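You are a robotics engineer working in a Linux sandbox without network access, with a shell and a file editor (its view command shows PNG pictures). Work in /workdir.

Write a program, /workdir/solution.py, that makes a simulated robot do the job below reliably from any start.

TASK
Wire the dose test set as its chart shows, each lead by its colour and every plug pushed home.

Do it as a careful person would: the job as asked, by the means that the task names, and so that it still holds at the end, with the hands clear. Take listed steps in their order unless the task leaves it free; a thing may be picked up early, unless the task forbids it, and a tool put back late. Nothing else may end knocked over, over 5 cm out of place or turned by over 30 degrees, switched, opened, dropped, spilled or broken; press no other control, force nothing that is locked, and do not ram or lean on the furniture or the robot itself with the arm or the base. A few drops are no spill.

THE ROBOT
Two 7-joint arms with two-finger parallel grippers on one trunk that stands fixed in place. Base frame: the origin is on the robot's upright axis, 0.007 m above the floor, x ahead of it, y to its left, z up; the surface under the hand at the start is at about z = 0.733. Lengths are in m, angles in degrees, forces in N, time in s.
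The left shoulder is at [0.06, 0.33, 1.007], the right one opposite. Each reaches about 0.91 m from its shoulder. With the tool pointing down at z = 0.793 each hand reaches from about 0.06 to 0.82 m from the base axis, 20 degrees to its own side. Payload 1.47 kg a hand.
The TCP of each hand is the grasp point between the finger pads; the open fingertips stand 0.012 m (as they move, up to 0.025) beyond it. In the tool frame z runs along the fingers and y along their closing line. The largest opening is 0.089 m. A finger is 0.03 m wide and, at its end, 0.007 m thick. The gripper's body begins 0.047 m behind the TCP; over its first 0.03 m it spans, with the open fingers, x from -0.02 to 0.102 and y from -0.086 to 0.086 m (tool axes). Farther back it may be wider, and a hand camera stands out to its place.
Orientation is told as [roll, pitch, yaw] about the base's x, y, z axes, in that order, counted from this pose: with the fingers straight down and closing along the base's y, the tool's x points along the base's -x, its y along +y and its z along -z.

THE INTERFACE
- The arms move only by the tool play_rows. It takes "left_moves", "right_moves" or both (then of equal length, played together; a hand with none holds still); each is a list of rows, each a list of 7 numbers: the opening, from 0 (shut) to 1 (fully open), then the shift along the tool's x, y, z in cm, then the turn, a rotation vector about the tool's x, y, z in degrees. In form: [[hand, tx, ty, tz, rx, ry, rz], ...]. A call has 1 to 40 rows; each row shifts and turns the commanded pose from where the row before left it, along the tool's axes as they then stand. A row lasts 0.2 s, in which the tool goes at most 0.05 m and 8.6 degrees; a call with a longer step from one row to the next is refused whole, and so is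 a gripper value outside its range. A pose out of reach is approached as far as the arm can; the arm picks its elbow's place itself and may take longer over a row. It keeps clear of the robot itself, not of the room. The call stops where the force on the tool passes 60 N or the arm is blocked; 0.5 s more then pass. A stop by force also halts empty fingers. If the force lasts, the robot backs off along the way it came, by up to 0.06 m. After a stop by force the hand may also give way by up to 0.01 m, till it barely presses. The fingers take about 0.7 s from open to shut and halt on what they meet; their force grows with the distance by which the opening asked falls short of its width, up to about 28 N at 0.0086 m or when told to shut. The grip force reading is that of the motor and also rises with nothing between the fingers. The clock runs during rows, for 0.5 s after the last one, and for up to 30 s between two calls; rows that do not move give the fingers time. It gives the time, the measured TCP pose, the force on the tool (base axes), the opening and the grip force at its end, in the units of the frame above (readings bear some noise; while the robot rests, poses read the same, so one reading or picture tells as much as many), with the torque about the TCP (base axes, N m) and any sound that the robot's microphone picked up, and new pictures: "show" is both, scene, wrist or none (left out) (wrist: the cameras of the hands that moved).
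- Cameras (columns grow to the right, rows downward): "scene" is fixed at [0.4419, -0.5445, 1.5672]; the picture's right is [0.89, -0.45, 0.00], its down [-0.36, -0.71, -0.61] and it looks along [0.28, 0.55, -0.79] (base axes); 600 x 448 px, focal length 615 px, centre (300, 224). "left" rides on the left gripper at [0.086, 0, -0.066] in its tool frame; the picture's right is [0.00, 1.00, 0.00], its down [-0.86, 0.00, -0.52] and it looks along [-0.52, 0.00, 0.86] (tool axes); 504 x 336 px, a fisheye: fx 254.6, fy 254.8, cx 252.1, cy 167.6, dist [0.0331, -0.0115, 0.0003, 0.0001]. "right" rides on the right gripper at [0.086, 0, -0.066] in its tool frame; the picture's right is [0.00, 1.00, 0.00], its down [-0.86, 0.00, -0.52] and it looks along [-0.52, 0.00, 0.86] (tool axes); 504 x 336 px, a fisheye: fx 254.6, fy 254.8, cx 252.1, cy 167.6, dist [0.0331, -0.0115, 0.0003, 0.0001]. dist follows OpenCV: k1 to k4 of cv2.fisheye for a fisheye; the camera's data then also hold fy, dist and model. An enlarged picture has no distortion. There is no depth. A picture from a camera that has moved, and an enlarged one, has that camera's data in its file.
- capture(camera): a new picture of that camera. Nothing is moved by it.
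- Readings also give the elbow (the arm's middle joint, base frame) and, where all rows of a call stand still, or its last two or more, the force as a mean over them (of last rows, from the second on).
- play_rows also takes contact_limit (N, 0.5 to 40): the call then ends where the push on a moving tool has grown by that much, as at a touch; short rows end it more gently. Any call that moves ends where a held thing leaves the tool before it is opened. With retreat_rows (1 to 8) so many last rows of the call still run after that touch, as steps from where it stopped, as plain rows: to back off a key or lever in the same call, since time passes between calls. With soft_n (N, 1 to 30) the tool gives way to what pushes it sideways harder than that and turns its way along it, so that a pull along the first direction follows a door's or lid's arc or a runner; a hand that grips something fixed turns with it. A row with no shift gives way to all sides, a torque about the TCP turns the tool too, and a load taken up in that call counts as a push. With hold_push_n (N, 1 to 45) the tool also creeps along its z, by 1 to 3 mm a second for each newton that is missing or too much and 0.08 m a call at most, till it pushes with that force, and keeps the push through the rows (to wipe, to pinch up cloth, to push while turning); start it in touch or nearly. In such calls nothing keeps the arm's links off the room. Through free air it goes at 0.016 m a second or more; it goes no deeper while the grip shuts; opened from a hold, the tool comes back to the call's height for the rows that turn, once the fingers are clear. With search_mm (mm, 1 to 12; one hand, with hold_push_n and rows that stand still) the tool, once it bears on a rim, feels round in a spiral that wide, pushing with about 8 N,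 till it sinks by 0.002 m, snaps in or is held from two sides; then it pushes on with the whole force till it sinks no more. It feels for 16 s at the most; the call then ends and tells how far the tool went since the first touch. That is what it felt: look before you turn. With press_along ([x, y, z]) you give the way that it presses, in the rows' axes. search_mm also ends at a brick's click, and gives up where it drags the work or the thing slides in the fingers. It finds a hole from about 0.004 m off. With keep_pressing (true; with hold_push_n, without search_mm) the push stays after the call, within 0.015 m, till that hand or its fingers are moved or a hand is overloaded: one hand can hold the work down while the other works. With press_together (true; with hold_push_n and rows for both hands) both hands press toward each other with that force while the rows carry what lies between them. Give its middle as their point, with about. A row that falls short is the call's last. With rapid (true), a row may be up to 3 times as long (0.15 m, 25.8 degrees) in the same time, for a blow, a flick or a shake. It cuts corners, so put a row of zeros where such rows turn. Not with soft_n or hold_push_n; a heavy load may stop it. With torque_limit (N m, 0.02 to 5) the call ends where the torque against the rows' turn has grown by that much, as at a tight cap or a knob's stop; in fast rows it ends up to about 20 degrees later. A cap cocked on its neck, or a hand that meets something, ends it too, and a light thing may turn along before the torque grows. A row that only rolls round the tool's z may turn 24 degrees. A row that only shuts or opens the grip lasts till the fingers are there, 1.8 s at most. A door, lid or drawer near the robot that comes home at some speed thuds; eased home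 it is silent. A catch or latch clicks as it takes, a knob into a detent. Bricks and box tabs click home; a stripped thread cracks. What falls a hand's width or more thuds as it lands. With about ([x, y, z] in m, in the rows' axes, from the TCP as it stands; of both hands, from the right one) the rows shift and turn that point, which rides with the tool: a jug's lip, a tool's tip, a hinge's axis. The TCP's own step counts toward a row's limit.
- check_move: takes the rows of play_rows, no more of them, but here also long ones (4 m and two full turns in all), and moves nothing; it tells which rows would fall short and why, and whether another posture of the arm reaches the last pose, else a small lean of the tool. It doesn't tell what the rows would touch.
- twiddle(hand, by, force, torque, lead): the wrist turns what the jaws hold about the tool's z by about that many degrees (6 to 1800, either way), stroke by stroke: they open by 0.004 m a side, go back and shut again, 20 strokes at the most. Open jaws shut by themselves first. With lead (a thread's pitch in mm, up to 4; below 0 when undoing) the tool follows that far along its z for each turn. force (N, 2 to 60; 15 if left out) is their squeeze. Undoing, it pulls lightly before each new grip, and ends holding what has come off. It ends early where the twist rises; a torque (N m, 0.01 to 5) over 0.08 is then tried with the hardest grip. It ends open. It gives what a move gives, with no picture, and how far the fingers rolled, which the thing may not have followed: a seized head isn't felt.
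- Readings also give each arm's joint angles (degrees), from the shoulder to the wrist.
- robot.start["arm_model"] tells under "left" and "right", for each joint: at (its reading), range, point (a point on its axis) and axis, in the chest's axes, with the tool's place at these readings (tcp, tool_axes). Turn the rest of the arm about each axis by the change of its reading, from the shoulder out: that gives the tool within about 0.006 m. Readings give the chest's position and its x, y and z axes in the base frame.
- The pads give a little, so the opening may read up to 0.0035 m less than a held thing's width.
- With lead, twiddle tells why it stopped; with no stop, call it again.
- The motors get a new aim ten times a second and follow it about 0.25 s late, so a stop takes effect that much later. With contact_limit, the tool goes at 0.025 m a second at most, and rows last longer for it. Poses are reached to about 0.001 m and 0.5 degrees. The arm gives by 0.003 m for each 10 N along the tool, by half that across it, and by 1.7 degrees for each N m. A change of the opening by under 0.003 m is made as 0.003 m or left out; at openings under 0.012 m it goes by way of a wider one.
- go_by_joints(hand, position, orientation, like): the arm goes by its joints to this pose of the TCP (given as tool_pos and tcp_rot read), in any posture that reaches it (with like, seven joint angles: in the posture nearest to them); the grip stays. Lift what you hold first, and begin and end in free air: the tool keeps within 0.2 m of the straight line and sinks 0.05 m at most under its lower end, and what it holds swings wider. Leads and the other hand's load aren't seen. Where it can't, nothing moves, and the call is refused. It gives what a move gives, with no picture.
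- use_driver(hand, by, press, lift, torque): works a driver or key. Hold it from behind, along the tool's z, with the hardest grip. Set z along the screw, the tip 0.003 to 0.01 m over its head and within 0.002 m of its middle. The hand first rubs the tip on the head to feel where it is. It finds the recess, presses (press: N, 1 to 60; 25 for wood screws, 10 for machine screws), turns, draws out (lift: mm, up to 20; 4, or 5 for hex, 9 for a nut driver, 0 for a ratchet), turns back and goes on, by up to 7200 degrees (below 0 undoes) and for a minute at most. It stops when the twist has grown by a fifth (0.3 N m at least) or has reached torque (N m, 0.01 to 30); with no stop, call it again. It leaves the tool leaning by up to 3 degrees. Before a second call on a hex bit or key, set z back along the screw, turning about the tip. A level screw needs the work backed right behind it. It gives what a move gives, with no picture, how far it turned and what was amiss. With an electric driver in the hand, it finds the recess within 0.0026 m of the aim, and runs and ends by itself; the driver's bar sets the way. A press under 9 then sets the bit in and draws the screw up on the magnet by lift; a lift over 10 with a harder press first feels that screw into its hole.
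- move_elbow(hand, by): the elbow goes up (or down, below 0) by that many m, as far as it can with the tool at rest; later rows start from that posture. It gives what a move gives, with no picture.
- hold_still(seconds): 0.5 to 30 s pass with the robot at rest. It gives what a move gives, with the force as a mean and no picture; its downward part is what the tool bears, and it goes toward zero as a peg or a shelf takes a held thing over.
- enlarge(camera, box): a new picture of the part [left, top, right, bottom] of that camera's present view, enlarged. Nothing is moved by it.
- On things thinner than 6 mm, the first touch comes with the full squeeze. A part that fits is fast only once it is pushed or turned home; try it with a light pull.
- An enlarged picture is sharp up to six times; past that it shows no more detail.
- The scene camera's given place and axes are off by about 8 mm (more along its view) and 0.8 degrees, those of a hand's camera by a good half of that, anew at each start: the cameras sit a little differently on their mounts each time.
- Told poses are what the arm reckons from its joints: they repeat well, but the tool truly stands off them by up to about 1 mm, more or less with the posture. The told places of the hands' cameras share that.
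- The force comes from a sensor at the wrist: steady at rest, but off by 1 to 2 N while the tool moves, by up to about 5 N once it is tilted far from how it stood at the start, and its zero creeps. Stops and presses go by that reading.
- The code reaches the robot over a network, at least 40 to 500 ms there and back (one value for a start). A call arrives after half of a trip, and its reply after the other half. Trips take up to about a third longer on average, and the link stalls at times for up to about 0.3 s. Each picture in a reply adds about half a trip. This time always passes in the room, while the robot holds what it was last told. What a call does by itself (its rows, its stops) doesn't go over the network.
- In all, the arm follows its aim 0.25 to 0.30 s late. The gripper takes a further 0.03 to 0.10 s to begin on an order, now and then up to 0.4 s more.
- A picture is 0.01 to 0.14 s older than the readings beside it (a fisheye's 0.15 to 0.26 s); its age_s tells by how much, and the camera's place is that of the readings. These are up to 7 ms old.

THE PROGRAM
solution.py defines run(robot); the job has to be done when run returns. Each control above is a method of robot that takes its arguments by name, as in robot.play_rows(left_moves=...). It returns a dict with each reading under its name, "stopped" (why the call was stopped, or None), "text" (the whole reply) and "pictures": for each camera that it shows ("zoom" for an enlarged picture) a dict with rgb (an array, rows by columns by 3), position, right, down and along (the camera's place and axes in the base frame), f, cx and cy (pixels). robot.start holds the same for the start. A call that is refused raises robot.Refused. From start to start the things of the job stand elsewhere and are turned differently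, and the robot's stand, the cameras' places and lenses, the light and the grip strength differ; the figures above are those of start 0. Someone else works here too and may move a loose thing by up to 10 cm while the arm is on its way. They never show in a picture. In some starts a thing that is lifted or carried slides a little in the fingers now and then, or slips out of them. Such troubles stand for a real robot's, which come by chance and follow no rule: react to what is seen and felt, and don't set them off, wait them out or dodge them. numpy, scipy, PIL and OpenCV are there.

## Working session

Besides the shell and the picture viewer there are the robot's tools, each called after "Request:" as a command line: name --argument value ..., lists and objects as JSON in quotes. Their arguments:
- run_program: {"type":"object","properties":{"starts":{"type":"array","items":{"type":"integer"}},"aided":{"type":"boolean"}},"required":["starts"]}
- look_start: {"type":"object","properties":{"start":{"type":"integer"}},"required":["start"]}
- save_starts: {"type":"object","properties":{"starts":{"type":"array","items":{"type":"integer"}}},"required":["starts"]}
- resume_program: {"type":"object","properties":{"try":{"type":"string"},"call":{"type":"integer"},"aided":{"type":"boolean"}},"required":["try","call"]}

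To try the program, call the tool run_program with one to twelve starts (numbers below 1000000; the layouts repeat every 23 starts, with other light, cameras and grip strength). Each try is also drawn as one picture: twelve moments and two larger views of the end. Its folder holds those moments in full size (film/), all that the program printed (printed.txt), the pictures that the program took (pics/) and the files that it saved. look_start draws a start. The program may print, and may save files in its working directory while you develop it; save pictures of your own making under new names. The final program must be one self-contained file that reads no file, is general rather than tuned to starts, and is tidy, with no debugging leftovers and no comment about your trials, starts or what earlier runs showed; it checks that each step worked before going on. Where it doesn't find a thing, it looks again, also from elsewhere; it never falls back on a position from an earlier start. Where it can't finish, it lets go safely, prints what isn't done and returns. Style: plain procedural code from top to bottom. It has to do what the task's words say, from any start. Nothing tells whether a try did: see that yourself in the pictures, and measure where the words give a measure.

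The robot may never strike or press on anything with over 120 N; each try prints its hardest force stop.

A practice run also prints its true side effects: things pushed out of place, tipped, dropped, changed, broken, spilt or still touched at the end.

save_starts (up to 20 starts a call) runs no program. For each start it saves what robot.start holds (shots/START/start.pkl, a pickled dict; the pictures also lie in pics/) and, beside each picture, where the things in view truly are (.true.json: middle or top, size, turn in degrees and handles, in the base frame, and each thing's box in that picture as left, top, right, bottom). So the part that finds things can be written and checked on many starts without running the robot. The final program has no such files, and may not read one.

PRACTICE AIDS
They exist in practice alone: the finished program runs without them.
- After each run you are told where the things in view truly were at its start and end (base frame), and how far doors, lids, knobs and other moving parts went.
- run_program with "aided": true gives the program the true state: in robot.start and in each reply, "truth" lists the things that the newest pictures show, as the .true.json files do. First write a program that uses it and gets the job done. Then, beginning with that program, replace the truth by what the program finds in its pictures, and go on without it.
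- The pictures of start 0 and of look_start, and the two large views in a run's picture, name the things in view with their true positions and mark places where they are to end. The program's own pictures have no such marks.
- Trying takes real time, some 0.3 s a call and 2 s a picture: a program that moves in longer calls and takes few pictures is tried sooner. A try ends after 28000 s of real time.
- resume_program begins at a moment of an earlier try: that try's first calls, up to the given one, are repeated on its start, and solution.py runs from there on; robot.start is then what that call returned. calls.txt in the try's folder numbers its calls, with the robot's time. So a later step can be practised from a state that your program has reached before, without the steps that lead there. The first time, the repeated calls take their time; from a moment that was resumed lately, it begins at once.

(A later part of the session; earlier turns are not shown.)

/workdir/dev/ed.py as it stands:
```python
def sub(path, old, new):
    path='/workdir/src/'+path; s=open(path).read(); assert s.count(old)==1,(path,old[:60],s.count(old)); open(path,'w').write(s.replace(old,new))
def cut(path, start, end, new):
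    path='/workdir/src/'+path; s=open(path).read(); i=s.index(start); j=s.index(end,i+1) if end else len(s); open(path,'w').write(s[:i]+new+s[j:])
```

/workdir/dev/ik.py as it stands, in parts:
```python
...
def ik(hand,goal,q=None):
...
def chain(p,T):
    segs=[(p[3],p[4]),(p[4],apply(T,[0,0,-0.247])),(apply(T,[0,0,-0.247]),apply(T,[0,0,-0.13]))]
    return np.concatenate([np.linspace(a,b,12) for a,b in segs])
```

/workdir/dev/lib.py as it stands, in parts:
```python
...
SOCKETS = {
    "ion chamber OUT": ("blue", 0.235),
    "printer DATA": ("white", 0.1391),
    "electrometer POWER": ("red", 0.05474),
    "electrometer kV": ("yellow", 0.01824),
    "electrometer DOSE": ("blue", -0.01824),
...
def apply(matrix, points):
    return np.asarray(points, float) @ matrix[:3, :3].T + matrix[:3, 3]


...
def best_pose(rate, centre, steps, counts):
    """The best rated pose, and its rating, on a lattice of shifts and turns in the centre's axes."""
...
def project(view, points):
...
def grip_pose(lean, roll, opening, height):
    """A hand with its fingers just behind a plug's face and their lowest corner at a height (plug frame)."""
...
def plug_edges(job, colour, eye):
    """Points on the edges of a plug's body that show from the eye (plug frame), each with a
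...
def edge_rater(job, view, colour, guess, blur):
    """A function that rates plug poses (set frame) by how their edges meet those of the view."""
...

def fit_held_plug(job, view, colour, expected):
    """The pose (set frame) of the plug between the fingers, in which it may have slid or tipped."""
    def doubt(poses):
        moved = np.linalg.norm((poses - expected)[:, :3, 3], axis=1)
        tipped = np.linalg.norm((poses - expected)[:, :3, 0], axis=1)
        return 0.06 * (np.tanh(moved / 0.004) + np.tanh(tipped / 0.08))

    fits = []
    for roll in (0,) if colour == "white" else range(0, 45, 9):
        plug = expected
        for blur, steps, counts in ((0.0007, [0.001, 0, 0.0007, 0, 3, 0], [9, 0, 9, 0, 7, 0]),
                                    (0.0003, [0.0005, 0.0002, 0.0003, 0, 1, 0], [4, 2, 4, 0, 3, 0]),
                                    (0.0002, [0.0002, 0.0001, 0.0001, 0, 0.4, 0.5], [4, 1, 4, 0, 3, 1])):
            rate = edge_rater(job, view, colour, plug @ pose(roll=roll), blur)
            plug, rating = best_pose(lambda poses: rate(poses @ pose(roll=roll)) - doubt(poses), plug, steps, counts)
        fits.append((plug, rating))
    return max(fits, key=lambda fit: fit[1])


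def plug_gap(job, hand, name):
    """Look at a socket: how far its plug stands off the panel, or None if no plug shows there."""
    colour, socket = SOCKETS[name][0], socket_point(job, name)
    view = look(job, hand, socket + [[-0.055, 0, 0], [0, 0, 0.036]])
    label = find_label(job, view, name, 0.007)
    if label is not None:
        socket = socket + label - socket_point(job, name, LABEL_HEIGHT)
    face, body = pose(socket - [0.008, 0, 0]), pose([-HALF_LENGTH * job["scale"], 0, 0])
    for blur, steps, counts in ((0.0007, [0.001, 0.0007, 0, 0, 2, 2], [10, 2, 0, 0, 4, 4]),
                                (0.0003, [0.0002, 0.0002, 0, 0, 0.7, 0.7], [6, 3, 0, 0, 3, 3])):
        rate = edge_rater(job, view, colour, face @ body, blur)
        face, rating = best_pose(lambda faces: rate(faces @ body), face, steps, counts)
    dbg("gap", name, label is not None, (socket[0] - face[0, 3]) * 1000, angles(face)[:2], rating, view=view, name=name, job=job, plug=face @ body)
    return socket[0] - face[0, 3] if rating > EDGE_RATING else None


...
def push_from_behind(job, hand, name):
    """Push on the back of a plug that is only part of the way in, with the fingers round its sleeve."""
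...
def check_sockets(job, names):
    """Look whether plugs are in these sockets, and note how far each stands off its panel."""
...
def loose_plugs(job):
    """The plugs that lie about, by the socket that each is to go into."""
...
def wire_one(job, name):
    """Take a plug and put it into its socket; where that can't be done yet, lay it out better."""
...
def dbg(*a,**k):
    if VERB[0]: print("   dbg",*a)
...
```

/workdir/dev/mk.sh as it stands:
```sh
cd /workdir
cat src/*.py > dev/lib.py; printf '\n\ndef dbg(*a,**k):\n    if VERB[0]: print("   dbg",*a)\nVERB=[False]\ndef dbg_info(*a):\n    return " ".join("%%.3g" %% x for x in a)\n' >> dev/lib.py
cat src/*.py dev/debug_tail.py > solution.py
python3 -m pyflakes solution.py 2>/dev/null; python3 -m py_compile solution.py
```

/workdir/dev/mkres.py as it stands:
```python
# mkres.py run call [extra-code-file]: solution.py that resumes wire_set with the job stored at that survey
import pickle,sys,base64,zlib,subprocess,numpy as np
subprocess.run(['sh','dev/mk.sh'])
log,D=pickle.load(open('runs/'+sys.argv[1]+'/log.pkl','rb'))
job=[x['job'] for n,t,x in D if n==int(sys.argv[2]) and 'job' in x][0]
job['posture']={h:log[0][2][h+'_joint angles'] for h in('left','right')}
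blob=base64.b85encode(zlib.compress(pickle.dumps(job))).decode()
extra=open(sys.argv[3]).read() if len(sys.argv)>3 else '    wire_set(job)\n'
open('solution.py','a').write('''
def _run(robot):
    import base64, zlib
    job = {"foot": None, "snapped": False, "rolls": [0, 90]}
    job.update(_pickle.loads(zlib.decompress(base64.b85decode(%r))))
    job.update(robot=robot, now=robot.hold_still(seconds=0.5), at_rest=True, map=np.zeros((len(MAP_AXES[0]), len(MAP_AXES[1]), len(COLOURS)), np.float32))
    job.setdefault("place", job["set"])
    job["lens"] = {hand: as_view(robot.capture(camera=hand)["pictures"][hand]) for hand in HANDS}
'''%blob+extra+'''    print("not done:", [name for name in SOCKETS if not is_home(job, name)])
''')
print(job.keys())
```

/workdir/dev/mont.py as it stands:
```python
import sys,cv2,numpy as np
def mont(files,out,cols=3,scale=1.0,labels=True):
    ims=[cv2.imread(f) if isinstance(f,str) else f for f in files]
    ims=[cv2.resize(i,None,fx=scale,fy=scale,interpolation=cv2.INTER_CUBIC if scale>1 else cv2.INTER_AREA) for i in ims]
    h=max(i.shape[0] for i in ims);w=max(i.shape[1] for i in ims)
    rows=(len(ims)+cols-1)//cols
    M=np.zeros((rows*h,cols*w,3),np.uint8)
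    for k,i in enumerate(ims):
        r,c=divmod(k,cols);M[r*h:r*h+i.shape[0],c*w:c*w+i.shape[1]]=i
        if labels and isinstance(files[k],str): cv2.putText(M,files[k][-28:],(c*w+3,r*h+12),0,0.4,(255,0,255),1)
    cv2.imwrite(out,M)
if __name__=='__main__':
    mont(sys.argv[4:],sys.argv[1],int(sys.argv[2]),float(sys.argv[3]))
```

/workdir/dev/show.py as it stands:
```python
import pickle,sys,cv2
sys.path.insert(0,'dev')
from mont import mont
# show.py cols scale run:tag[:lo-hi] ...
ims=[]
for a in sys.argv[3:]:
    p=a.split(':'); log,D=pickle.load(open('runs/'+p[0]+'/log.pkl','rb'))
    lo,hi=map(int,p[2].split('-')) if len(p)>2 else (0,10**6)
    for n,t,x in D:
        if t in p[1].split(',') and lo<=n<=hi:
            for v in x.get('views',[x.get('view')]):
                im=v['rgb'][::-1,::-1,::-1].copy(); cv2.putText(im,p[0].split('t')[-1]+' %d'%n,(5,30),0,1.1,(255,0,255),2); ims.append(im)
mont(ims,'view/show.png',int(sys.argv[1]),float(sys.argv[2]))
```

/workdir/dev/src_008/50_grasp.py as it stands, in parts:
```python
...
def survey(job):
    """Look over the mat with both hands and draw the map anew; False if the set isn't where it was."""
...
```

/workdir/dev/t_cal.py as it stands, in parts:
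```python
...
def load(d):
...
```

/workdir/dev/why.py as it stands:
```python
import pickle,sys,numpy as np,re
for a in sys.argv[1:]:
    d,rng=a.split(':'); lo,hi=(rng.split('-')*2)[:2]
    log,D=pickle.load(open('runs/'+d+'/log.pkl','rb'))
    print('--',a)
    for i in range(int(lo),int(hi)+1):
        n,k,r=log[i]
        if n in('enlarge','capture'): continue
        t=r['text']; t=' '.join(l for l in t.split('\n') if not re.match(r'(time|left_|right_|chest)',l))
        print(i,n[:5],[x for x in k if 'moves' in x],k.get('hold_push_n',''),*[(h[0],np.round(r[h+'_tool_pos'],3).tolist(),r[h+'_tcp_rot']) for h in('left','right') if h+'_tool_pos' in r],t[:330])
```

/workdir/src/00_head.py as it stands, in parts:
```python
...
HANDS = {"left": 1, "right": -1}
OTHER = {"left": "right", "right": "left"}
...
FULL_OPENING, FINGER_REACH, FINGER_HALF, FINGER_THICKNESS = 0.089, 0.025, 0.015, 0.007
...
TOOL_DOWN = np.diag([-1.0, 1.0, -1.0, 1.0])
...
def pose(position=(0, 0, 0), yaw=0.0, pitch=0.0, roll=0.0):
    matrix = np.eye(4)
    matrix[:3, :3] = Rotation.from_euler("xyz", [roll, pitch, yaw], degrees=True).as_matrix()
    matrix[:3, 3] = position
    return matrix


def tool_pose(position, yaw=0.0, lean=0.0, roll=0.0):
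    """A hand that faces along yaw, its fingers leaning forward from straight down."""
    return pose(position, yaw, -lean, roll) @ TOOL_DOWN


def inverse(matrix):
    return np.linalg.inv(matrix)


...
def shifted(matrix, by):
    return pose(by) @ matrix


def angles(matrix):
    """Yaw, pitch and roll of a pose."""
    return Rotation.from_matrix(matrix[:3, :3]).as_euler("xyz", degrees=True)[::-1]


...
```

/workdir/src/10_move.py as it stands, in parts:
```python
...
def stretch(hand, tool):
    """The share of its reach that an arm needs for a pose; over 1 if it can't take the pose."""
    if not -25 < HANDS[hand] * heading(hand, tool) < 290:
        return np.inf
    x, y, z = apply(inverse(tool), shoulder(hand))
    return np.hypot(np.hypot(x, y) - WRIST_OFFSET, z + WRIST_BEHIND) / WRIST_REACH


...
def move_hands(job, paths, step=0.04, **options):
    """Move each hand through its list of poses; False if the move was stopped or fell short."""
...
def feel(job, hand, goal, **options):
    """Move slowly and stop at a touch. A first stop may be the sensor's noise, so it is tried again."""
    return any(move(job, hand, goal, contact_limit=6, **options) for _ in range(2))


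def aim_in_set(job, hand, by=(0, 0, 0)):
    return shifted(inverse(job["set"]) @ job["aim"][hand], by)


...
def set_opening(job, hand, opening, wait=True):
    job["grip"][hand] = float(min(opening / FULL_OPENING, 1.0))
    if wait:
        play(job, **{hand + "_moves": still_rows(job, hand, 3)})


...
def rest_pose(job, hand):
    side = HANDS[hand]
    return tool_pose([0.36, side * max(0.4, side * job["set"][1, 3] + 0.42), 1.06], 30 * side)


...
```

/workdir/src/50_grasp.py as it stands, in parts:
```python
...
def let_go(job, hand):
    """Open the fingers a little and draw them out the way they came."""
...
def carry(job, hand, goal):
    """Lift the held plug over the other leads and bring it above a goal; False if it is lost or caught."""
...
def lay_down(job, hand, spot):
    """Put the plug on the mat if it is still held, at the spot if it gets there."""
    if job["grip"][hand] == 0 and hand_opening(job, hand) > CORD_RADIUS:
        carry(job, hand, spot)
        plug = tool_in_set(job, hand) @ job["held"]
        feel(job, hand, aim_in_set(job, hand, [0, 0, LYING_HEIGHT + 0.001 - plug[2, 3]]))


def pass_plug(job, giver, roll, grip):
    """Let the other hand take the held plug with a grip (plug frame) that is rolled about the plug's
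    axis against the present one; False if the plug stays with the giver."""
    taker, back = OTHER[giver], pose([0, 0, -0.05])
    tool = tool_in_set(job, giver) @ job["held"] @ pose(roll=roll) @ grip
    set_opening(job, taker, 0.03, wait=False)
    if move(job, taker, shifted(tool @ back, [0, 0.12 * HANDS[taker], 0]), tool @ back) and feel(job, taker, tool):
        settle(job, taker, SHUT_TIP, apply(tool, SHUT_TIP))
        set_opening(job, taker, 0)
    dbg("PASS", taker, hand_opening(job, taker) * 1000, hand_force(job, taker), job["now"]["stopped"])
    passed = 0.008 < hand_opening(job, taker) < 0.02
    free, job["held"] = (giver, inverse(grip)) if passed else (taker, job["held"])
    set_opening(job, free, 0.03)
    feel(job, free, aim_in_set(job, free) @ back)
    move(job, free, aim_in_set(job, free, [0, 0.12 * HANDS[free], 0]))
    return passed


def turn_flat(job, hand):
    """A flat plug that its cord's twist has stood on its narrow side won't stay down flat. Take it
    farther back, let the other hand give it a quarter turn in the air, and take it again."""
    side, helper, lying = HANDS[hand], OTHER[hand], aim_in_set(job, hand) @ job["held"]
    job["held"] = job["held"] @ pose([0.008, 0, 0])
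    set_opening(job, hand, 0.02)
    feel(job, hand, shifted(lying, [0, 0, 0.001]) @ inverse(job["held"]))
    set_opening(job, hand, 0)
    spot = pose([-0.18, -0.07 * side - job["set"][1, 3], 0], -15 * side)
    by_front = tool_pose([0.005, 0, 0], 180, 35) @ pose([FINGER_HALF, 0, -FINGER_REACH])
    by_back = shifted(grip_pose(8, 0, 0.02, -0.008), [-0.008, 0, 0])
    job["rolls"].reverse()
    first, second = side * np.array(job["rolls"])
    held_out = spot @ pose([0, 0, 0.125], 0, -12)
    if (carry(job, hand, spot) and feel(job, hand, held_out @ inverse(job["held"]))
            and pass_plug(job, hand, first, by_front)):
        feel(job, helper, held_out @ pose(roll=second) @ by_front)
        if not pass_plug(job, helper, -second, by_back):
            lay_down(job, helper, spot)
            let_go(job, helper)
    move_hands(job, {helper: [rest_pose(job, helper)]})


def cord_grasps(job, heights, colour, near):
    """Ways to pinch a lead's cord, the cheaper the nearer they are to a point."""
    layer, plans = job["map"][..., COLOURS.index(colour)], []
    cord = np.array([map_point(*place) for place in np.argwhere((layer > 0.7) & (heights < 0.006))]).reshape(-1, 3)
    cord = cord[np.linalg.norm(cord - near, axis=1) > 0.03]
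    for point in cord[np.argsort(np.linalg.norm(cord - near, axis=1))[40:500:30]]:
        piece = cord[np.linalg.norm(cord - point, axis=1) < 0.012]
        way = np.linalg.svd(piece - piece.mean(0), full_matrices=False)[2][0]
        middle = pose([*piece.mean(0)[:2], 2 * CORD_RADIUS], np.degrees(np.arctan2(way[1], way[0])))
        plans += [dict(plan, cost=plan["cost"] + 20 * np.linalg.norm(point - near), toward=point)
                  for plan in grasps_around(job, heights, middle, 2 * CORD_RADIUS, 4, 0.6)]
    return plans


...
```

```bash
cd /workdir && python3 dev/why.py 014_start0:24-37 | sed 's/[a-z]* joints allow.*//' | cut -c1-420
```

```text
-- 014_start0:24-37
24 play_ ['left_moves']  ('l', [0.492, -0.083, 0.882], [0.1, -19.7, -9.5]) ('r', [0.361, -0.405, 1.06], [0.0, -0.1, -29.8]) 
25 play_ ['right_moves']  ('l', [0.492, -0.083, 0.883], [0.1, -19.7, -9.5]) ('r', [0.562, -0.148, 0.877], [-83.1, 9.9, -153.9]) 
26 play_ ['right_moves']  ('l', [0.492, -0.083, 0.883], [0.1, -19.7, -9.5]) ('r', [0.542, -0.104, 0.871], [-83.1, 9.9, -153.9]) 
27 play_ ['right_moves']  ('l', [0.493, -0.083, 0.881], [0.2, -19.5, -9.5]) ('r', [0.542, -0.104, 0.873], [-83.2, 10.0, -153.8]) 
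28 play_ ['left_moves']  ('l', [0.492, -0.084, 0.882], [0.0, -19.9, -9.5]) ('r', [0.542, -0.104, 0.871], [-83.0, 10.0, -153.9]) 
29 play_ ['left_moves']  ('l', [0.475, -0.081, 0.929], [0.0, -19.9, -9.5]) ('r', [0.542, -0.104, 0.871], [-83.0, 10.0, -153.9]) 
30 play_ ['left_moves']  ('l', [0.464, 0.039, 0.929], [0.0, -20.0, -9.4]) ('r', [0.542, -0.104, 0.871], [-83.0, 10.0, -153.9]) 
31 play_ ['right_moves']  ('l', [0.464, 0.038, 0.929], [0.0, -19.9, -9.5]) ('r', [0.541, -0.092, 0.884], [0.2, -22.8, 170.3]) 
32 play_ ['left_moves']  ('l', [0.473, -0.052, 0.927], [-0.1, -20.2, -9.5]) ('r', [0.541, -0.092, 0.884], [0.1, -22.8, 170.3]) left hand out of reach, approached as far as the arm can: row 4 (row 4: the arm would meet the other arm; short by 0.03 m and 0.0 degrees) 
33 play_ ['left_moves']  ('l', [0.473, -0.051, 0.927], [-0.1, -20.3, -9.5]) ('r', [0.541, -0.092, 0.884], [0.1, -22.8, 170.4]) 
34 play_ ['left_moves']  ('l', [0.472, -0.051, 0.932], [-0.1, -20.3, -9.5]) ('r', [0.541, -0.092, 0.884], [0.1, -22.8, 170.4]) left hand out of reach, approached as far as the arm can: row 1 (row 1: the arm would meet the other arm; short by 0.02 m and 0.0 degrees) 
35 play_ ['left_moves']  ('l', [0.472, -0.051, 0.932], [-0.1, -20.3, -9.5]) ('r', [0.541, -0.092, 0.884], [0.1, -22.8, 170.4]) left hand out of reach, approached as far as the arm can: row 1 (row 1: the arm would meet the other arm; short by 0.022 m and 0.0 degrees) 
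36 play_ ['left_moves']  ('l', [0.46, 0.068, 0.932], [-0.2, -20.3, -9.5]) ('r', [0.541, -0.092, 0.884], [0.1, -22.8, 170.4]) 
37 play_ ['right_moves']  ('l', [0.46, 0.068, 0.932], [-0.1, -20.3, -9.5]) ('r', [0.544, -0.092, 0.825], [-0.1, -34.9, 170.6]) 
```

View /workdir/runs/014_start0/film.png

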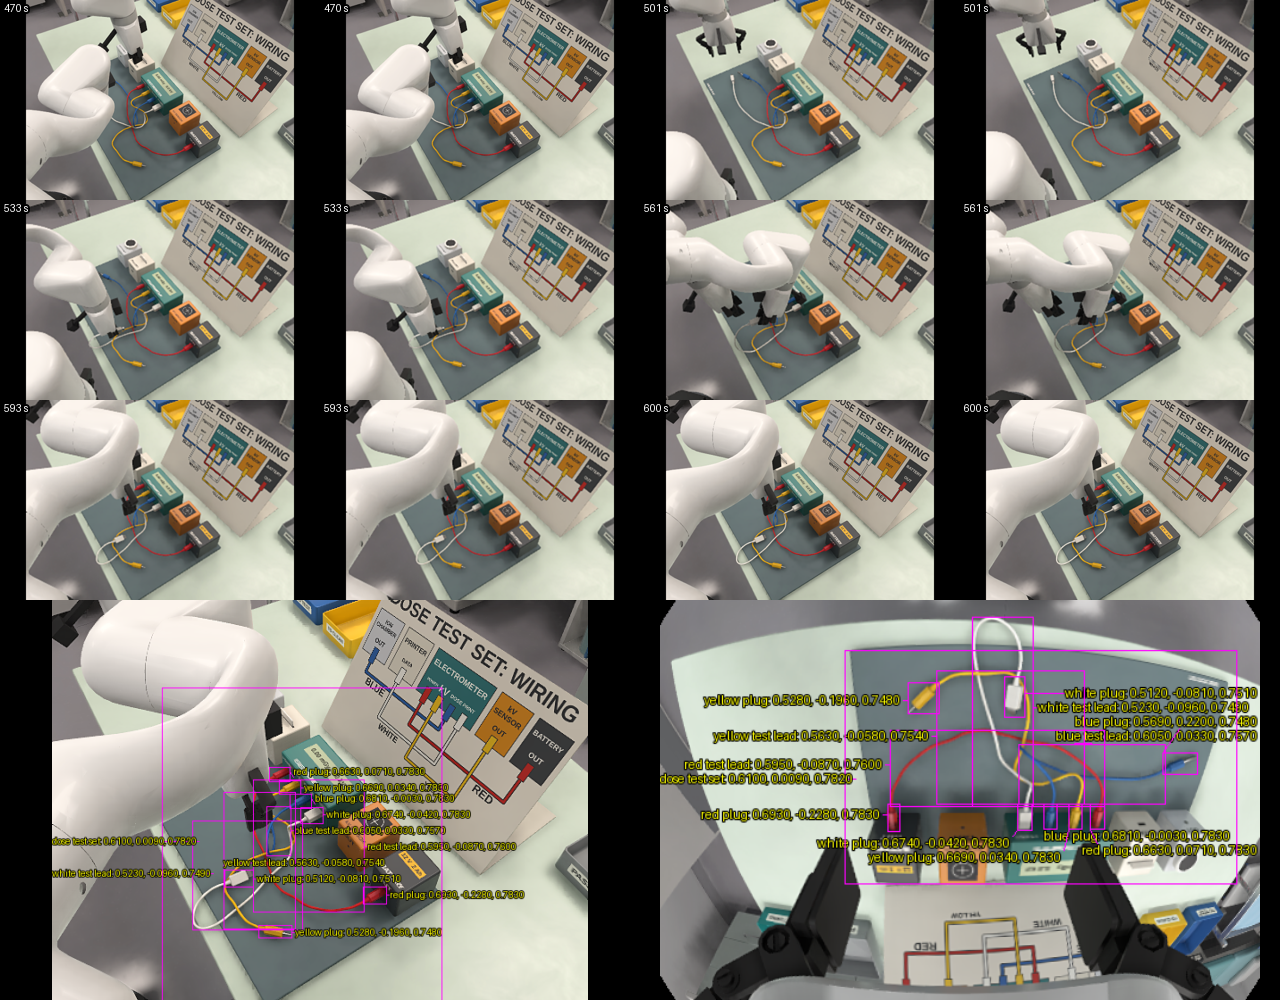

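```bash
cd /workdir && cat > dev/t_pass.py <<'E'
from ik import *
np.set_printoptions(precision=0,suppress=True,linewidth=200)
def dist(a,b): return np.linalg.norm(chain(*a[2:])[:28,None]-chain(*b[2:])[:28],axis=-1).min()
N=pose([0.473,-0.052,0.927],-9.5,-20.2)@TOOL_DOWN; F=pose([0.541,-0.092,0.884],170.3,-22.8)@TOOL_DOWN
print('stop at',dist(ik('left',N),ik('right',F)))
for ln,lf,yaw,pitch,tf in [(8,35,-15,-12,0),(22,45,-15,-12,0),(22,45,-15,-20,0),(22,40,-20,-15,0),(14,50,-20,-22,0),(22,45,-15,-20,90)]:
  front=tool_pose([0.005,0,0],180,lf)@pose([FINGER_HALF,0,-FINGER_REACH]); back=shifted(grip_pose(ln,0,0.02,-0.012),[-0.008,0,0])
  for x in (0.41,0.48,0.54):
    P=pose([x,-0.07,0.87],yaw+6,pitch); N=P@back; F=P@pose(roll=tf)@front; up=pose([0,0,-0.035])
    a=ik('left',N); b=ik('right',F)
    print(x,ln,lf,yaw,pitch,tf,'N',a[0][3:],'%.0f'%a[1],'F',b[0][3:],'%.0f'%b[1],'st %.2f d %.3f %.3f %.3f'%(stretch('right',F@up),dist(a,b),dist(ik('left',N@up),b),dist(a,ik('right',F@up))))
E
python3 dev/t_pass.py
```

```text
stop at 0.15205568027993285
0.41 8 35 -15 -12 0 N [ 128.  -26.   33. -115.] 0 F [108.  14.  74.  30.] 0 st 0.78 d 0.148 0.145 0.166
0.48 8 35 -15 -12 0 N [ 119.  -23.   33. -123.] 0 F [91. 13. 81. 29.] 0 st 0.87 d 0.137 0.133 0.153
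0.54 8 35 -15 -12 0 N [ 109.  -20.   34. -131.] 0 F [71. 12. 89. 28.] 0 st 0.96 d 0.126 0.124 0.139
0.41 22 45 -15 -12 0 N [133. -57.  29. -85.] 0 F [99. 18. 85. 28.] 0 st 0.83 d 0.212 0.211 0.226
0.48 22 45 -15 -12 0 N [125. -55.  25. -93.] 0 F [78. 16. 93. 27.] 0 st 0.93 d 0.191 0.190 0.200
0.54 22 45 -15 -12 0 N [ 117.  -52.   24. -102.] 0 F [ 51.  16. 105.  29.] 0 st 1.02 d 0.169 0.169 0.169
0.41 22 45 -15 -20 0 N [134. -75.  31. -68.] 0 F [106.  15.  77.  30.] 0 st 0.79 d 0.235 0.235 0.251
0.48 22 45 -15 -20 0 N [127. -76.  26. -73.] 0 F [88. 13. 83. 29.] 0 st 0.89 d 0.217 0.216 0.230
0.54 22 45 -15 -20 0 N [119. -75.  23. -79.] 0 F [67. 12. 92. 28.] 0 st 0.97 d 0.195 0.194 0.202
0.41 22 40 -20 -15 0 N [135. -67.  25. -81.] 0 F [108.  16.  75.  33.] 0 st 0.78 d 0.226 0.226 0.244
0.48 22 40 -20 -15 0 N [128. -66.  21. -89.] 0 F [90. 15. 81. 32.] 0 st 0.87 d 0.211 0.211 0.226
0.54 22 40 -20 -15 0 N [120. -61.  18. -97.] 0 F [70. 14. 89. 32.] 0 st 0.96 d 0.195 0.195 0.206
0.41 14 50 -20 -22 0 N [135. -65.  24. -83.] 0 F [106.  18.  78.  32.] 0 st 0.79 d 0.227 0.228 0.244
0.48 14 50 -20 -22 0 N [127. -63.  21. -91.] 0 F [87. 16. 85. 31.] 0 st 0.89 d 0.211 0.211 0.225
0.54 14 50 -20 -22 0 N [ 119.  -59.   18. -100.] 0 F [66. 15. 94. 32.] 0 st 0.98 d 0.194 0.194 0.203
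0.41 22 45 -15 -20 90 N [134. -75.  31. -68.] 0 F [110.  58.  96. -72.] 0 st 0.74 d 0.306 0.308 0.324
0.48 22 45 -15 -20 90 N [127. -76.  26. -73.] 0 F [ 91.  58. 100. -66.] 0 st 0.85 d 0.290 0.292 0.306
0.54 22 45 -15 -20 90 N [119. -75.  23. -79.] 0 F [ 71.  59. 105. -59.] 0 st 0.94 d 0.278 0.280 0.293
```

```bash
cd /workdir && python3 - <<'E'
import sys; sys.path.insert(0,'dev')
from ed import *
cut('50_grasp.py','def turn_flat','def cord_grasps','''def turn_flat(job, hand):
    """A flat plug that its cord's twist has stood on its narrow side won't stay down flat. Take it
    farther back, let the other hand give it a quarter turn in the air, and take it again."""
    side, helper, standing = HANDS[hand], OTHER[hand], aim_in_set(job, hand) @ job["held"]
    by_front = tool_pose([0.005, 0, 0], 180, 40) @ pose([FINGER_HALF, 0, -FINGER_REACH])
    on_mat, by_back = [shifted(grip_pose(22, 0, 0.02, height), [-0.008, 0, 0]) for height in (-0.006, -0.013)]
    set_opening(job, hand, 0.02)
    feel(job, hand, shifted(standing, [0, 0, 0.003]) @ on_mat)
    feel(job, hand, standing @ on_mat)
    set_opening(job, hand, 0)
    job["held"] = inverse(on_mat)
    job["rolls"].reverse()
    first, second = side * np.array(job["rolls"])
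    spot = pose([-0.18, -0.07 * side - job["set"][1, 3], 0], -15 * side - angles(job["set"])[0])
    held_out = spot @ pose([0, 0, 0.125], 0, -15)
    if (carry(job, hand, spot) and feel(job, hand, held_out @ on_mat) and pass_plug(job, hand, first, by_front)):
        feel(job, helper, held_out @ pose(roll=second) @ by_front)
        if not pass_plug(job, helper, -second, by_back):
            lay_down(job, helper, spot)
            let_go(job, helper)
    move_hands(job, {helper: [rest_pose(job, helper)]})


''')
sub('50_grasp.py','if (carry(job, hand, spot) and feel(job, hand, held_out @ on_mat) and pass_plug(job, hand, first, by_front)):','if carry(job, hand, spot) and feel(job, hand, held_out @ on_mat) and pass_plug(job, hand, first, by_front):')
sub('50_grasp.py','pose([0, 0, -0.05])','pose([0, 0, -0.04])')
E
cat > dev/x1.py <<'E'
    survey(job)
    job["loose"] = loose_plugs(job)
    job["tries"]["printer DATA"] = 1
    job["rolls"].reverse()
    wire_one(job, "printer DATA")
    survey(job)
    check_sockets(job, job["entered"])
E
python3 dev/mkres.py 010_start0 204 dev/x1.py >/dev/null
```

```text
(no output)
```

Request:
resume_program --try "010_start0" --call 202 --aided true

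```text
start 0: the program ran to its end; ended at 673 s after 83 calls; force stops 0; side effects: none; picture: runs/015_start0/film.png
truly, at the start (base frame, m): blue test lead middle [0.61, -0.001, 0.745]; blue plug middle [0.603, 0.179, 0.748], turned -58.0 degrees; blue plug middle [0.644, -0.219, 0.748], turned -174.0 degrees; red test lead middle [0.575, 0.005, 0.744]; red plug middle [0.553, 0.223, 0.748], turned 6.0 degrees; red plug middle [0.596, -0.213, 0.748], turned -174.0 degrees; white test lead middle [0.523, 0.014, 0.744]; white plug middle [0.505, 0.222, 0.747], turned -9.0 degrees; white plug middle [0.558, -0.187, 0.747], turned -169.0 degrees; yellow test lead middle [0.485, -0.004, 0.746]; yellow plug middle [0.459, 0.166, 0.748], turned -40.0 degrees; yellow plug middle [0.533, -0.189, 0.748], turned -131.0 degrees; dose test set middle [0.609, 0.009, 0.782], turned -84.0 degrees
truly, at the end (base frame, m): blue test lead middle [0.605, 0.033, 0.757]; blue plug middle [0.569, 0.22, 0.748], turned -150.0 degrees; blue plug middle [0.681, -0.003, 0.783], turned -84.0 degrees; red test lead middle [0.595, -0.086, 0.759]; red plug middle [0.663, 0.071, 0.783], turned -84.0 degrees; red plug middle [0.693, -0.228, 0.783], turned -85.0 degrees; white test lead middle [0.534, -0.005, 0.75]; white plug middle [0.548, 0.097, 0.75], turned 122.0 degrees; white plug middle [0.674, -0.042, 0.783], turned -83.0 degrees; yellow test lead middle [0.564, -0.058, 0.753]; yellow plug middle [0.669, 0.034, 0.783], turned -85.0 degrees; yellow plug middle [0.531, -0.193, 0.749], turned -131.0 degrees; dose test set middle [0.61, 0.009, 0.782], turned -84.0 degrees
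not done: ['ion chamber OUT', 'printer DATA', 'kV sensor OUT']
```

```bash
cd /workdir; python3 dev/summ.py runs/015_start0 -v | cut -c1-1500; grep SHORT runs/015_start0/debug.txt
```

```text
== 015_start0 
 |MENDED left [47.1, -38.1, -24.6] |MENDED right [59.4, -42.4, -31.8]
[15] prn 0.79 [-142. 222.5] 71.5 0.76 left 8 0 4 0 0.99 0 0.62 |dn 0.84 2.2 F |cl 12.0 3.0 |PASS right 12.0 [-0.4 -2.2 0.5] None |PASS left 18.8 [-3.2 -0.7 -1.5] None |br [-210.6 80.4] 20.0 0.86 F[7.8 -4.2 35.3] [-0.3 0.3] |ih 0.83 [10.4 0.3 0.6] 23.18 [1.4 -0.1] |SLID  |MENDED left [46.8, -38.4, -24.5] real 396 cpu 7 gaps -0.0 1.2 -0.0 0.2 0.8
```

```bash
cd /workdir && python3 dev/show.py 2 0.9 015_start0:inhand; python3 - <<'E'
import pickle,sys,numpy as np
log,D=pickle.load(open('runs/015_start0/log.pkl','rb'))
for i in range(18,60):
    n,k,r=log[i]
    s=[t for t in r.get('truth',[]) if t['name']=='white plug' and abs(t['centre'][0]-0.674)+abs(t['centre'][1]+0.042)>0.01]
    hs=[h for h in('left','right') if h+'_moves' in k]
    if s and hs: print(i,s[0]['centre'],s[0]['yaw'],s[0].get('tilt'),*[(h[0],r[h+'_tool_pos'],r[h+'_tcp_rot'][1],r[h+'_opening']) for h in hs])
E
```

```text
18 [0.52, 0.221, 0.75] -178.0 90 ('l', [0.5196, 0.214, 0.7683], -7.8, 0.0252)
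19 [0.521, 0.221, 0.75] 76.0 90 ('l', [0.5194, 0.2141, 0.7684], -8.1, 0.012)
20 [0.521, 0.221, 0.75] -173.0 90 ('l', [0.5201, 0.2139, 0.7685], -8.1, 0.0196)
21 [0.521, 0.221, 0.75] -177.0 90 ('l', [0.5189, 0.2133, 0.769], -10.1, 0.02)
22 [0.521, 0.221, 0.75] -178.0 90 ('l', [0.5175, 0.2021, 0.7726], -21.7, 0.02)
23 [0.521, 0.221, 0.75] -173.0 90 ('l', [0.5168, 0.2025, 0.7705], -21.7, 0.0196)
24 [0.521, 0.221, 0.75] 81.0 90 ('l', [0.517, 0.2023, 0.7704], -21.7, 0.012)
25 [0.51, -0.086, 0.815] -12.0 98 ('l', [0.4921, -0.0804, 0.836], -21.9, 0.012)
26 [0.509, -0.086, 0.867] -13.0 114 ('l', [0.4866, -0.0799, 0.8824], -37.1, 0.012)
27 [0.509, -0.086, 0.867] -13.0 114 ('r', [0.5563, -0.0983, 0.9194], -25.0, 0.0296)
28 [0.509, -0.086, 0.867] -13.0 114 ('r', [0.5401, -0.0947, 0.8831], -25.0, 0.0296)
29 [0.509, -0.086, 0.867] -13.0 114 ('r', [0.5401, -0.0946, 0.883], -25.0, 0.0296)
30 [0.509, -0.086, 0.867] -13.0 114 ('r', [0.5403, -0.0939, 0.8841], -25.0, 0.0296)
31 [0.51, -0.085, 0.867] -13.0 114 ('r', [0.5404, -0.0945, 0.8839], -25.0, 0.012)
32 [0.51, -0.085, 0.867] -13.0 114 ('l', [0.4864, -0.0797, 0.8822], -37.0, 0.03)
33 [0.51, -0.085, 0.867] -13.0 114 ('l', [0.4629, -0.0732, 0.9134], -37.0, 0.03)
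34 [0.51, -0.085, 0.867] -13.0 114 ('l', [0.4515, 0.0464, 0.9138], -37.0, 0.03)
35 [0.511, -0.086, 0.866] 67.0 105 ('r', [0.5412, -0.1042, 0.8742], 11.5, 0.012)
36 [0.51, -0.086, 0.866] 67.0 105 ('l', [0.4658, -0.0743, 0.9074], -36.9, 0.03)
37 [0.51, -0.086, 0.866] 67.0 105 ('l', [0.4891, -0.0796, 0.8758], -36.9, 0.03)
38 [0.511, -0.087, 0.866] 71.0 105 ('l', [0.4883, -0.0799, 0.8756], -36.9, 0.0188)
39 [0.511, -0.087, 0.866] 73.0 105 ('r', [0.5411, -0.1044, 0.874], 11.3, 0.03)
40 [0.511, -0.087, 0.866] 73.0 105 ('r', [0.5567, -0.1402, 0.8802], 11.3, 0.03)
41 [0.511, -0.087, 0.866] 73.0 105 ('r', [0.5683, -0.26, 0.8803], 11.3, 0.03)
42 [0.511, -0.086, 0.866] 73.0 105 ('r', [0.3598, -0.4037, 1.0595], -0.1, 0.03)
43 [0.579, 0.151, 0.813] 95.0 90 ('l', [0.5589, 0.1497, 0.8287], -22.1, 0.018)
44 [0.578, 0.151, 0.813] 95.0 90 ('r', [0.5146, -0.0414, 1.0559], 0.0, 0.0884)
47 [0.628, 0.155, 0.812] 95.0 90 ('l', [0.6085, 0.1538, 0.8277], -22.0, 0.018)
48 [0.63, 0.156, 0.773] 95.0 90 ('l', [0.6106, 0.1547, 0.788], -22.0, 0.018)
51 [0.63, 0.156, 0.773] 95.0 90 ('r', [0.4631, 0.0531, 0.8385], 0.1, 0.0)
52 [0.63, 0.156, 0.773] 95.0 90 ('r', [0.4624, 0.0667, 0.7649], 0.1, 0.0)
53 [0.63, 0.156, 0.773] 95.0 90 ('r', [0.4623, 0.0666, 0.765], 0.1, 0.0)
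54 [0.63, 0.156, 0.773] 95.0 90 ('r', [0.4619, 0.0663, 0.7647], -0.1, 0.0)
55 [0.63, 0.156, 0.773] 95.0 90 ('r', [0.4614, 0.0661, 0.765], -0.2, 0.0)
56 [0.63, 0.156, 0.773] 95.0 90 ('r', [0.4611, 0.0659, 0.765], -0.3, 0.0)
57 [0.63, 0.156, 0.773] 95.0 90 ('r', [0.4611, 0.066, 0.765], -0.2, 0.0)
58 [0.63, 0.156, 0.773] 95.0 90 ('l', [0.6104, 0.1544, 0.7885], -22.1, 0.018)
```

View /workdir/view/show.png

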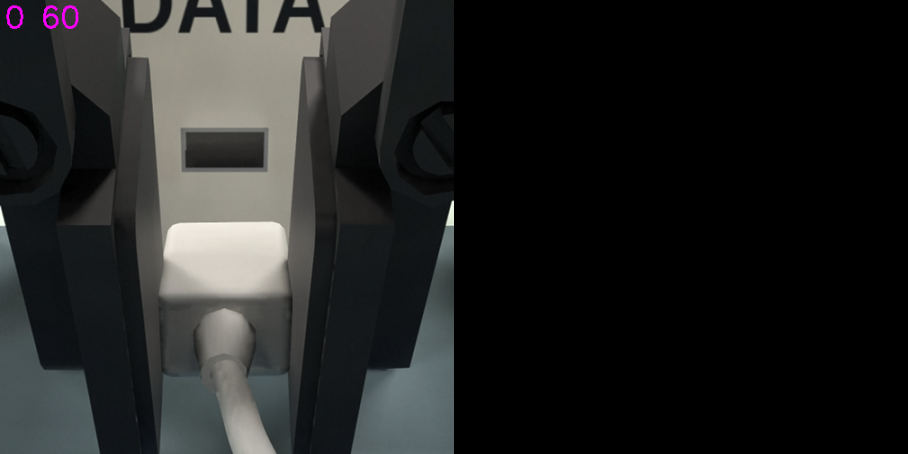

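```bash
cd /workdir && cat > dev/t_ih.py <<'E'
import pickle,sys
sys.path.insert(0,'dev')
from lib import *
from mont import mont
np.set_printoptions(precision=1,suppress=True)
ims=[]
for a in sys.argv[1:]:
    d,c=a.split(':'); log,D=pickle.load(open('runs/'+d+'/log.pkl','rb'))
    x=[x for n,t,x in D if t=='inhand' and n==int(c)][0]; job,view=x['job'],x['view']; colour=SOCKETS[x['name']][0]
    tool=inverse(job['set'])@view['told']@inverse(job['mount'][view['hand']]); exp=tool@x['held']
    plug,r=fit_held_plug(job,view,colour,exp)
    print(a,r,(plug-exp)[:3,3]*1000,angles(plug),[edge_rater(job,view,colour,exp,b)(exp[None])*100 for b in(0.0007,0.0003)])
    for P in(exp,plug):
        im=view['rgb'][:,:,::-1].copy(); eye=(inverse(P)@inverse(job['set'])@view['camera'])[:3,3]
        pts,_,o=plug_edges(job,colour,eye)
        for p,oo in zip(project(view,apply(job['set']@P,pts)),o): cv2.circle(im,tuple(np.round(p).astype(int)),1,(0,0,255) if oo else (0,255,0),-1)
        ims.append(im[::-1,::-1].copy())
mont(ims,'view/show.png',4 if len(ims)>2 else 2,0.6 if len(ims)>2 else 0.9)
E
python3 dev/t_ih.py 015_start0:60
```

```text
015_start0:60 0.8351298299757123 [10.4  0.3  0.6] [ 0.7 23.2  0.2] [array([96.6]), array([83.1])]
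```

View /workdir/view/show.png

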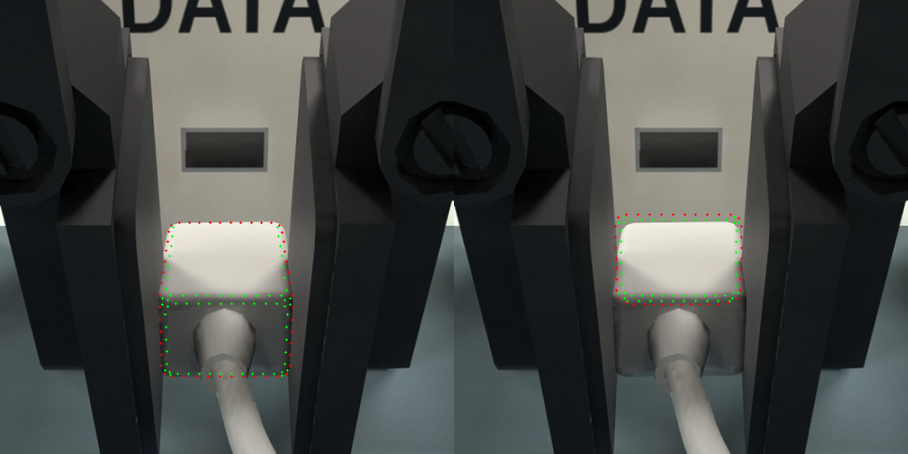

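```bash
cd /workdir && cp dev/lib.py dev/lib_old.py && python3 - <<'E'
import sys; sys.path.insert(0,'dev')
from ed import *
cut('55_held.py','def fit_held_plug','def plug_gap','''def fit_held_plug(job, view, colour, expected):
    """The pose (set frame) of the plug between the fingers, in which it may have slid or tipped."""
    eye = (inverse(job["set"]) @ view["camera"])[:3, 3]

    def doubt(poses):
        moved = np.linalg.norm((poses - expected)[:, :3, 3], axis=1)
        tipped = np.linalg.norm((poses - expected)[:, :3, 0], axis=1)
        end_on = np.sum((eye - poses[:, :3, 3]) * poses[:, :3, 2], axis=1) < 0.015
        return 0.06 * (np.tanh(moved / 0.004) + np.tanh(tipped / 0.08)) + 0.2 * end_on

    stages = [(0.0007, [0.001, 0, 0.0007, 0, 3, 0], [9, 0, 9, 0, 7, 0]),
              (0.0003, [0.0005, 0.0002, 0.0003, 0, 1, 0], [4, 2, 4, 0, 3, 0]),
              (0.0002, [0.0002, 0.0001, 0.0001, 0, 0.4, 0.5], [4, 1, 4, 0, 3, 1])]
    fits = []
    for roll, first in [(0, 0), (0, 1)] if colour == "white" else [(roll, 0) for roll in range(0, 45, 9)]:
        plug = expected
        for blur, steps, counts in stages[first:]:
            rate = edge_rater(job, view, colour, plug @ pose(roll=roll), blur)
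            plug, rating = best_pose(lambda poses: rate(poses @ pose(roll=roll)) - doubt(poses), plug, steps, counts)
        fits.append((plug, rating))
    return max(fits, key=lambda fit: fit[1])


''')
E
sh dev/mk.sh; cat > dev/t_ih2.py <<'E'
import pickle,sys
sys.path.insert(0,'dev')
from lib import *
import lib_old
np.set_printoptions(precision=1,suppress=True)
for d in sys.argv[1:]:
    log,D=pickle.load(open(d+'/log.pkl','rb'))
    for n,t,x in D:
        if t!='inhand': continue
        job,view=x['job'],x['view']; colour=SOCKETS[x['name']][0]
        tool=inverse(job['set'])@view['told']@inverse(job['mount'][view['hand']]); exp=tool@x['held']
        lean=np.degrees(np.arcsin(tool[0,2]))
        if colour!='white' and lean<20: continue
        plug,r=fit_held_plug(job,view,colour,exp); p0,r0=lib_old.fit_held_plug(job,view,colour,exp)
        print(d[5:],n,colour,'%.0f'%lean,'%.2f'%r,(plug-exp)[:3,3]*1000,'%.1f'%angles(plug)[1],*(['OLD %.2f'%r0,(p0-exp)[:3,3]*1000,'%.1f'%angles(p0)[1]] if abs(r-r0)>0.005 else []))
E
python3 dev/t_ih2.py runs/015_start0 runs/009_start[12356] runs/010_start{0,2,4,19}
```

```text
015_start0 60 white 22 0.90 [0.6 0.3 0.1] 0.6 OLD 0.84 [10.4  0.3  0.6] 23.2
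009_start1 68 white 8 1.07 [ 0.8  0.4 -2.1] -0.7
009_start1 202 white 8 1.09 [-0.2  0.4 -1.9] -0.1
009_start1 208 white 8 1.15 [ 0.   0.  -0.1] -1.0
009_start2 87 white 8 1.04 [ 0.7  0.3 -1.7] 0.5
009_start2 238 white 8 0.99 [ 1.3  0.3 -2.3] 0.0
009_start3 113 white 8 1.08 [ 1.9  0.3 -4.1] -0.6
009_start3 119 white 8 1.13 [ 0.2 -0.1 -0.1] -0.6
009_start3 221 white 8 0.98 [ 0.3  0.  -3. ] -0.2
009_start5 214 white 8 1.01 [ 1.4  0.3 -1.9] -0.3
009_start5 260 white 14 0.97 [3.8 0.1 1.1] -2.6
009_start6 91 white 14 1.11 [-1.2  0.5 -1.8] -0.8
009_start6 97 white 13 1.12 [-0.  -0.1 -0. ] -1.9
009_start6 171 white 8 1.08 [ 1.   0.  -2.7] -0.1
009_start6 201 blue 22 1.07 [-2.2  0.1 -0.9] -2.3
010_start0 107 white 22 1.06 [-0.3  0.4 -0.6] 0.2
010_start2 119 white 8 1.08 [-0.7  0.4 -2. ] 1.6
010_start2 240 white 8 1.03 [-0.4  0.4 -2.5] 0.4
010_start4 104 white 22 1.11 [-0.6  0.4 -1.4] 0.2
010_start4 142 yellow 22 1.22 [-1.2 -0.  -0. ] -0.5
010_start4 277 white 8 1.06 [ 1.6  0.1 -2.2] -0.1
010_start19 140 white 22 1.12 [-1.8  0.5 -1. ] 0.0
010_start19 297 white 8 1.07 [ 0.9  0.2 -0.2] -4.5
```

```bash
cd /workdir && python3 dev/mkres.py 010_start0 204 dev/x1.py >/dev/null
```

```text
(no output)
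```

Request:
resume_program --try "010_start0" --call 202 --aided true

```text
start 0: the program ran to its end; ended at 659 s after 81 calls; force stops 0; side effects: none; picture: runs/016_start0/film.png
truly, at the start (base frame, m): blue test lead middle [0.61, -0.001, 0.745]; blue plug middle [0.603, 0.179, 0.748], turned -58.0 degrees; blue plug middle [0.644, -0.219, 0.748], turned -174.0 degrees; red test lead middle [0.575, 0.005, 0.744]; red plug middle [0.553, 0.223, 0.748], turned 6.0 degrees; red plug middle [0.596, -0.213, 0.748], turned -174.0 degrees; white test lead middle [0.523, 0.014, 0.744]; white plug middle [0.505, 0.222, 0.747], turned -9.0 degrees; white plug middle [0.558, -0.187, 0.747], turned -169.0 degrees; yellow test lead middle [0.485, -0.004, 0.746]; yellow plug middle [0.459, 0.166, 0.748], turned -40.0 degrees; yellow plug middle [0.533, -0.189, 0.748], turned -131.0 degrees; dose test set middle [0.609, 0.009, 0.782], turned -84.0 degrees
truly, at the end (base frame, m): blue test lead middle [0.605, 0.033, 0.757]; blue plug middle [0.569, 0.22, 0.748], turned -150.0 degrees; blue plug middle [0.681, -0.003, 0.783], turned -84.0 degrees; red test lead middle [0.595, -0.087, 0.758]; red plug middle [0.663, 0.071, 0.783], turned -84.0 degrees; red plug middle [0.693, -0.228, 0.783], turned -85.0 degrees; white test lead middle [0.581, 0.026, 0.761]; white plug middle [0.65, 0.158, 0.783], turned 96.0 degrees; white plug middle [0.674, -0.042, 0.783], turned -83.0 degrees; yellow test lead middle [0.564, -0.058, 0.754]; yellow plug middle [0.669, 0.034, 0.783], turned -85.0 degrees; yellow plug middle [0.531, -0.193, 0.749], turned -131.0 degrees; dose test set middle [0.61, 0.009, 0.782], turned -84.0 degrees
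not done: ['ion chamber OUT', 'printer DATA', 'kV sensor OUT']
```

```bash
cd /workdir; python3 dev/summ.py runs/016_start0 -v | cut -c1-1500; grep SHORT runs/016_start0/debug.txt
```

```text
== 016_start0 
 |MENDED left [47.1, -38.1, -24.6] |MENDED right [59.4, -42.4, -31.8]
[15] prn 0.79 [-142. 222.5] 71.5 0.76 left 8 0 4 0 0.99 0 0.62 |dn 0.94 2.3 F |cl 12.0 2.3 |PASS right 12.0 [-0.1 -1.5 0.6] None |PASS left 18.0 [-1.5 -1.3 -1.4] None |br [-210.6 80.4] 20.0 0.98 F[9.4 -3.7 33.] [-0.3 -0.2] |ih 0.90 [0.8 0.3 0.7] 0.62 [1.4 0.5] |a:-12.2(-0.3,0.5) |8:-3.5 |9:-3.1 |1:-3.1(0.4,0.6) |GAP prn True 4.60 [0.7 1.9] 1.18 real 336 cpu 8 gaps -0.0 1.2 -0.0 -0.0 0.8 4.6
```

```bash
cd /workdir && grep survey runs/016_start0/debug.txt; tail -12 runs/016_start0/calls.txt | head -4; cat > dev/x2.py <<'E'
    survey(job)
    check_sockets(job, job["entered"])
    job["snapped"] = False
    dbg("plug", "finish")
    push_from_behind(job, "left", "printer DATA")
    survey(job)
    check_sockets(job, job["entered"])
E
sed -i "s/^job\['posture'\]=/job['posture']=job.get('posture') or /" dev/mkres.py; python3 dev/mkres.py 016_start0 75 dev/x2.py >/dev/null
```

```text
[12] survey
[75] survey
272 650.2 s play_rows
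273 652.4 s play_rows
274 653.6 s play_rows
275 654.8 s hold_still
```

Request:
resume_program --try "016_start0" --call 274 --aided true

```text
start 0: the program ran to its end; ended at 735 s after 53 calls; force stops 0; side effects: none; picture: runs/017_start0/film.png
truly, at the start (base frame, m): blue test lead middle [0.61, -0.001, 0.745]; blue plug middle [0.603, 0.179, 0.748], turned -58.0 degrees; blue plug middle [0.644, -0.219, 0.748], turned -174.0 degrees; red test lead middle [0.575, 0.005, 0.744]; red plug middle [0.553, 0.223, 0.748], turned 6.0 degrees; red plug middle [0.596, -0.213, 0.748], turned -174.0 degrees; white test lead middle [0.523, 0.014, 0.744]; white plug middle [0.505, 0.222, 0.747], turned -9.0 degrees; white plug middle [0.558, -0.187, 0.747], turned -169.0 degrees; yellow test lead middle [0.485, -0.004, 0.746]; yellow plug middle [0.459, 0.166, 0.748], turned -40.0 degrees; yellow plug middle [0.533, -0.189, 0.748], turned -131.0 degrees; dose test set middle [0.609, 0.009, 0.782], turned -84.0 degrees
truly, at the end (base frame, m): blue test lead middle [0.605, 0.033, 0.757]; blue plug middle [0.569, 0.22, 0.748], turned -150.0 degrees; blue plug middle [0.681, -0.003, 0.783], turned -84.0 degrees; red test lead middle [0.595, -0.087, 0.758]; red plug middle [0.663, 0.071, 0.783], turned -83.0 degrees; red plug middle [0.693, -0.228, 0.783], turned -85.0 degrees; white test lead middle [0.583, 0.028, 0.762]; white plug middle [0.654, 0.158, 0.784], turned 95.0 degrees; white plug middle [0.674, -0.042, 0.783], turned -83.0 degrees; yellow test lead middle [0.564, -0.058, 0.754]; yellow plug middle [0.669, 0.034, 0.783], turned -85.0 degrees; yellow plug middle [0.531, -0.193, 0.749], turned -131.0 degrees; dose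 test set middle [0.61, 0.009, 0.782], turned -84.0 degrees
not done: ['ion chamber OUT', 'kV sensor OUT']
```

```bash
cd /workdir; python3 dev/summ.py runs/017_start0 -v | cut -c1-1500; grep SHORT runs/017_start0/debug.txt
```

```text
== 017_start0 
 |GAP prn True 4.60 [1.4 1.9] 1.19
[14] finish |dn -0.11 -0.1 F |br [-210.6 80.4] 20.0 0.92 F[9.7 -3.6 33.9] [-0.4 -0.2] |8:-2.4 |13:0. |18:2.5* |19:2.7 |1:2.3(0.9,2.2) real 165 cpu 4 gaps 0.2 0.4 0.0 0.2 1.0 0.2
```

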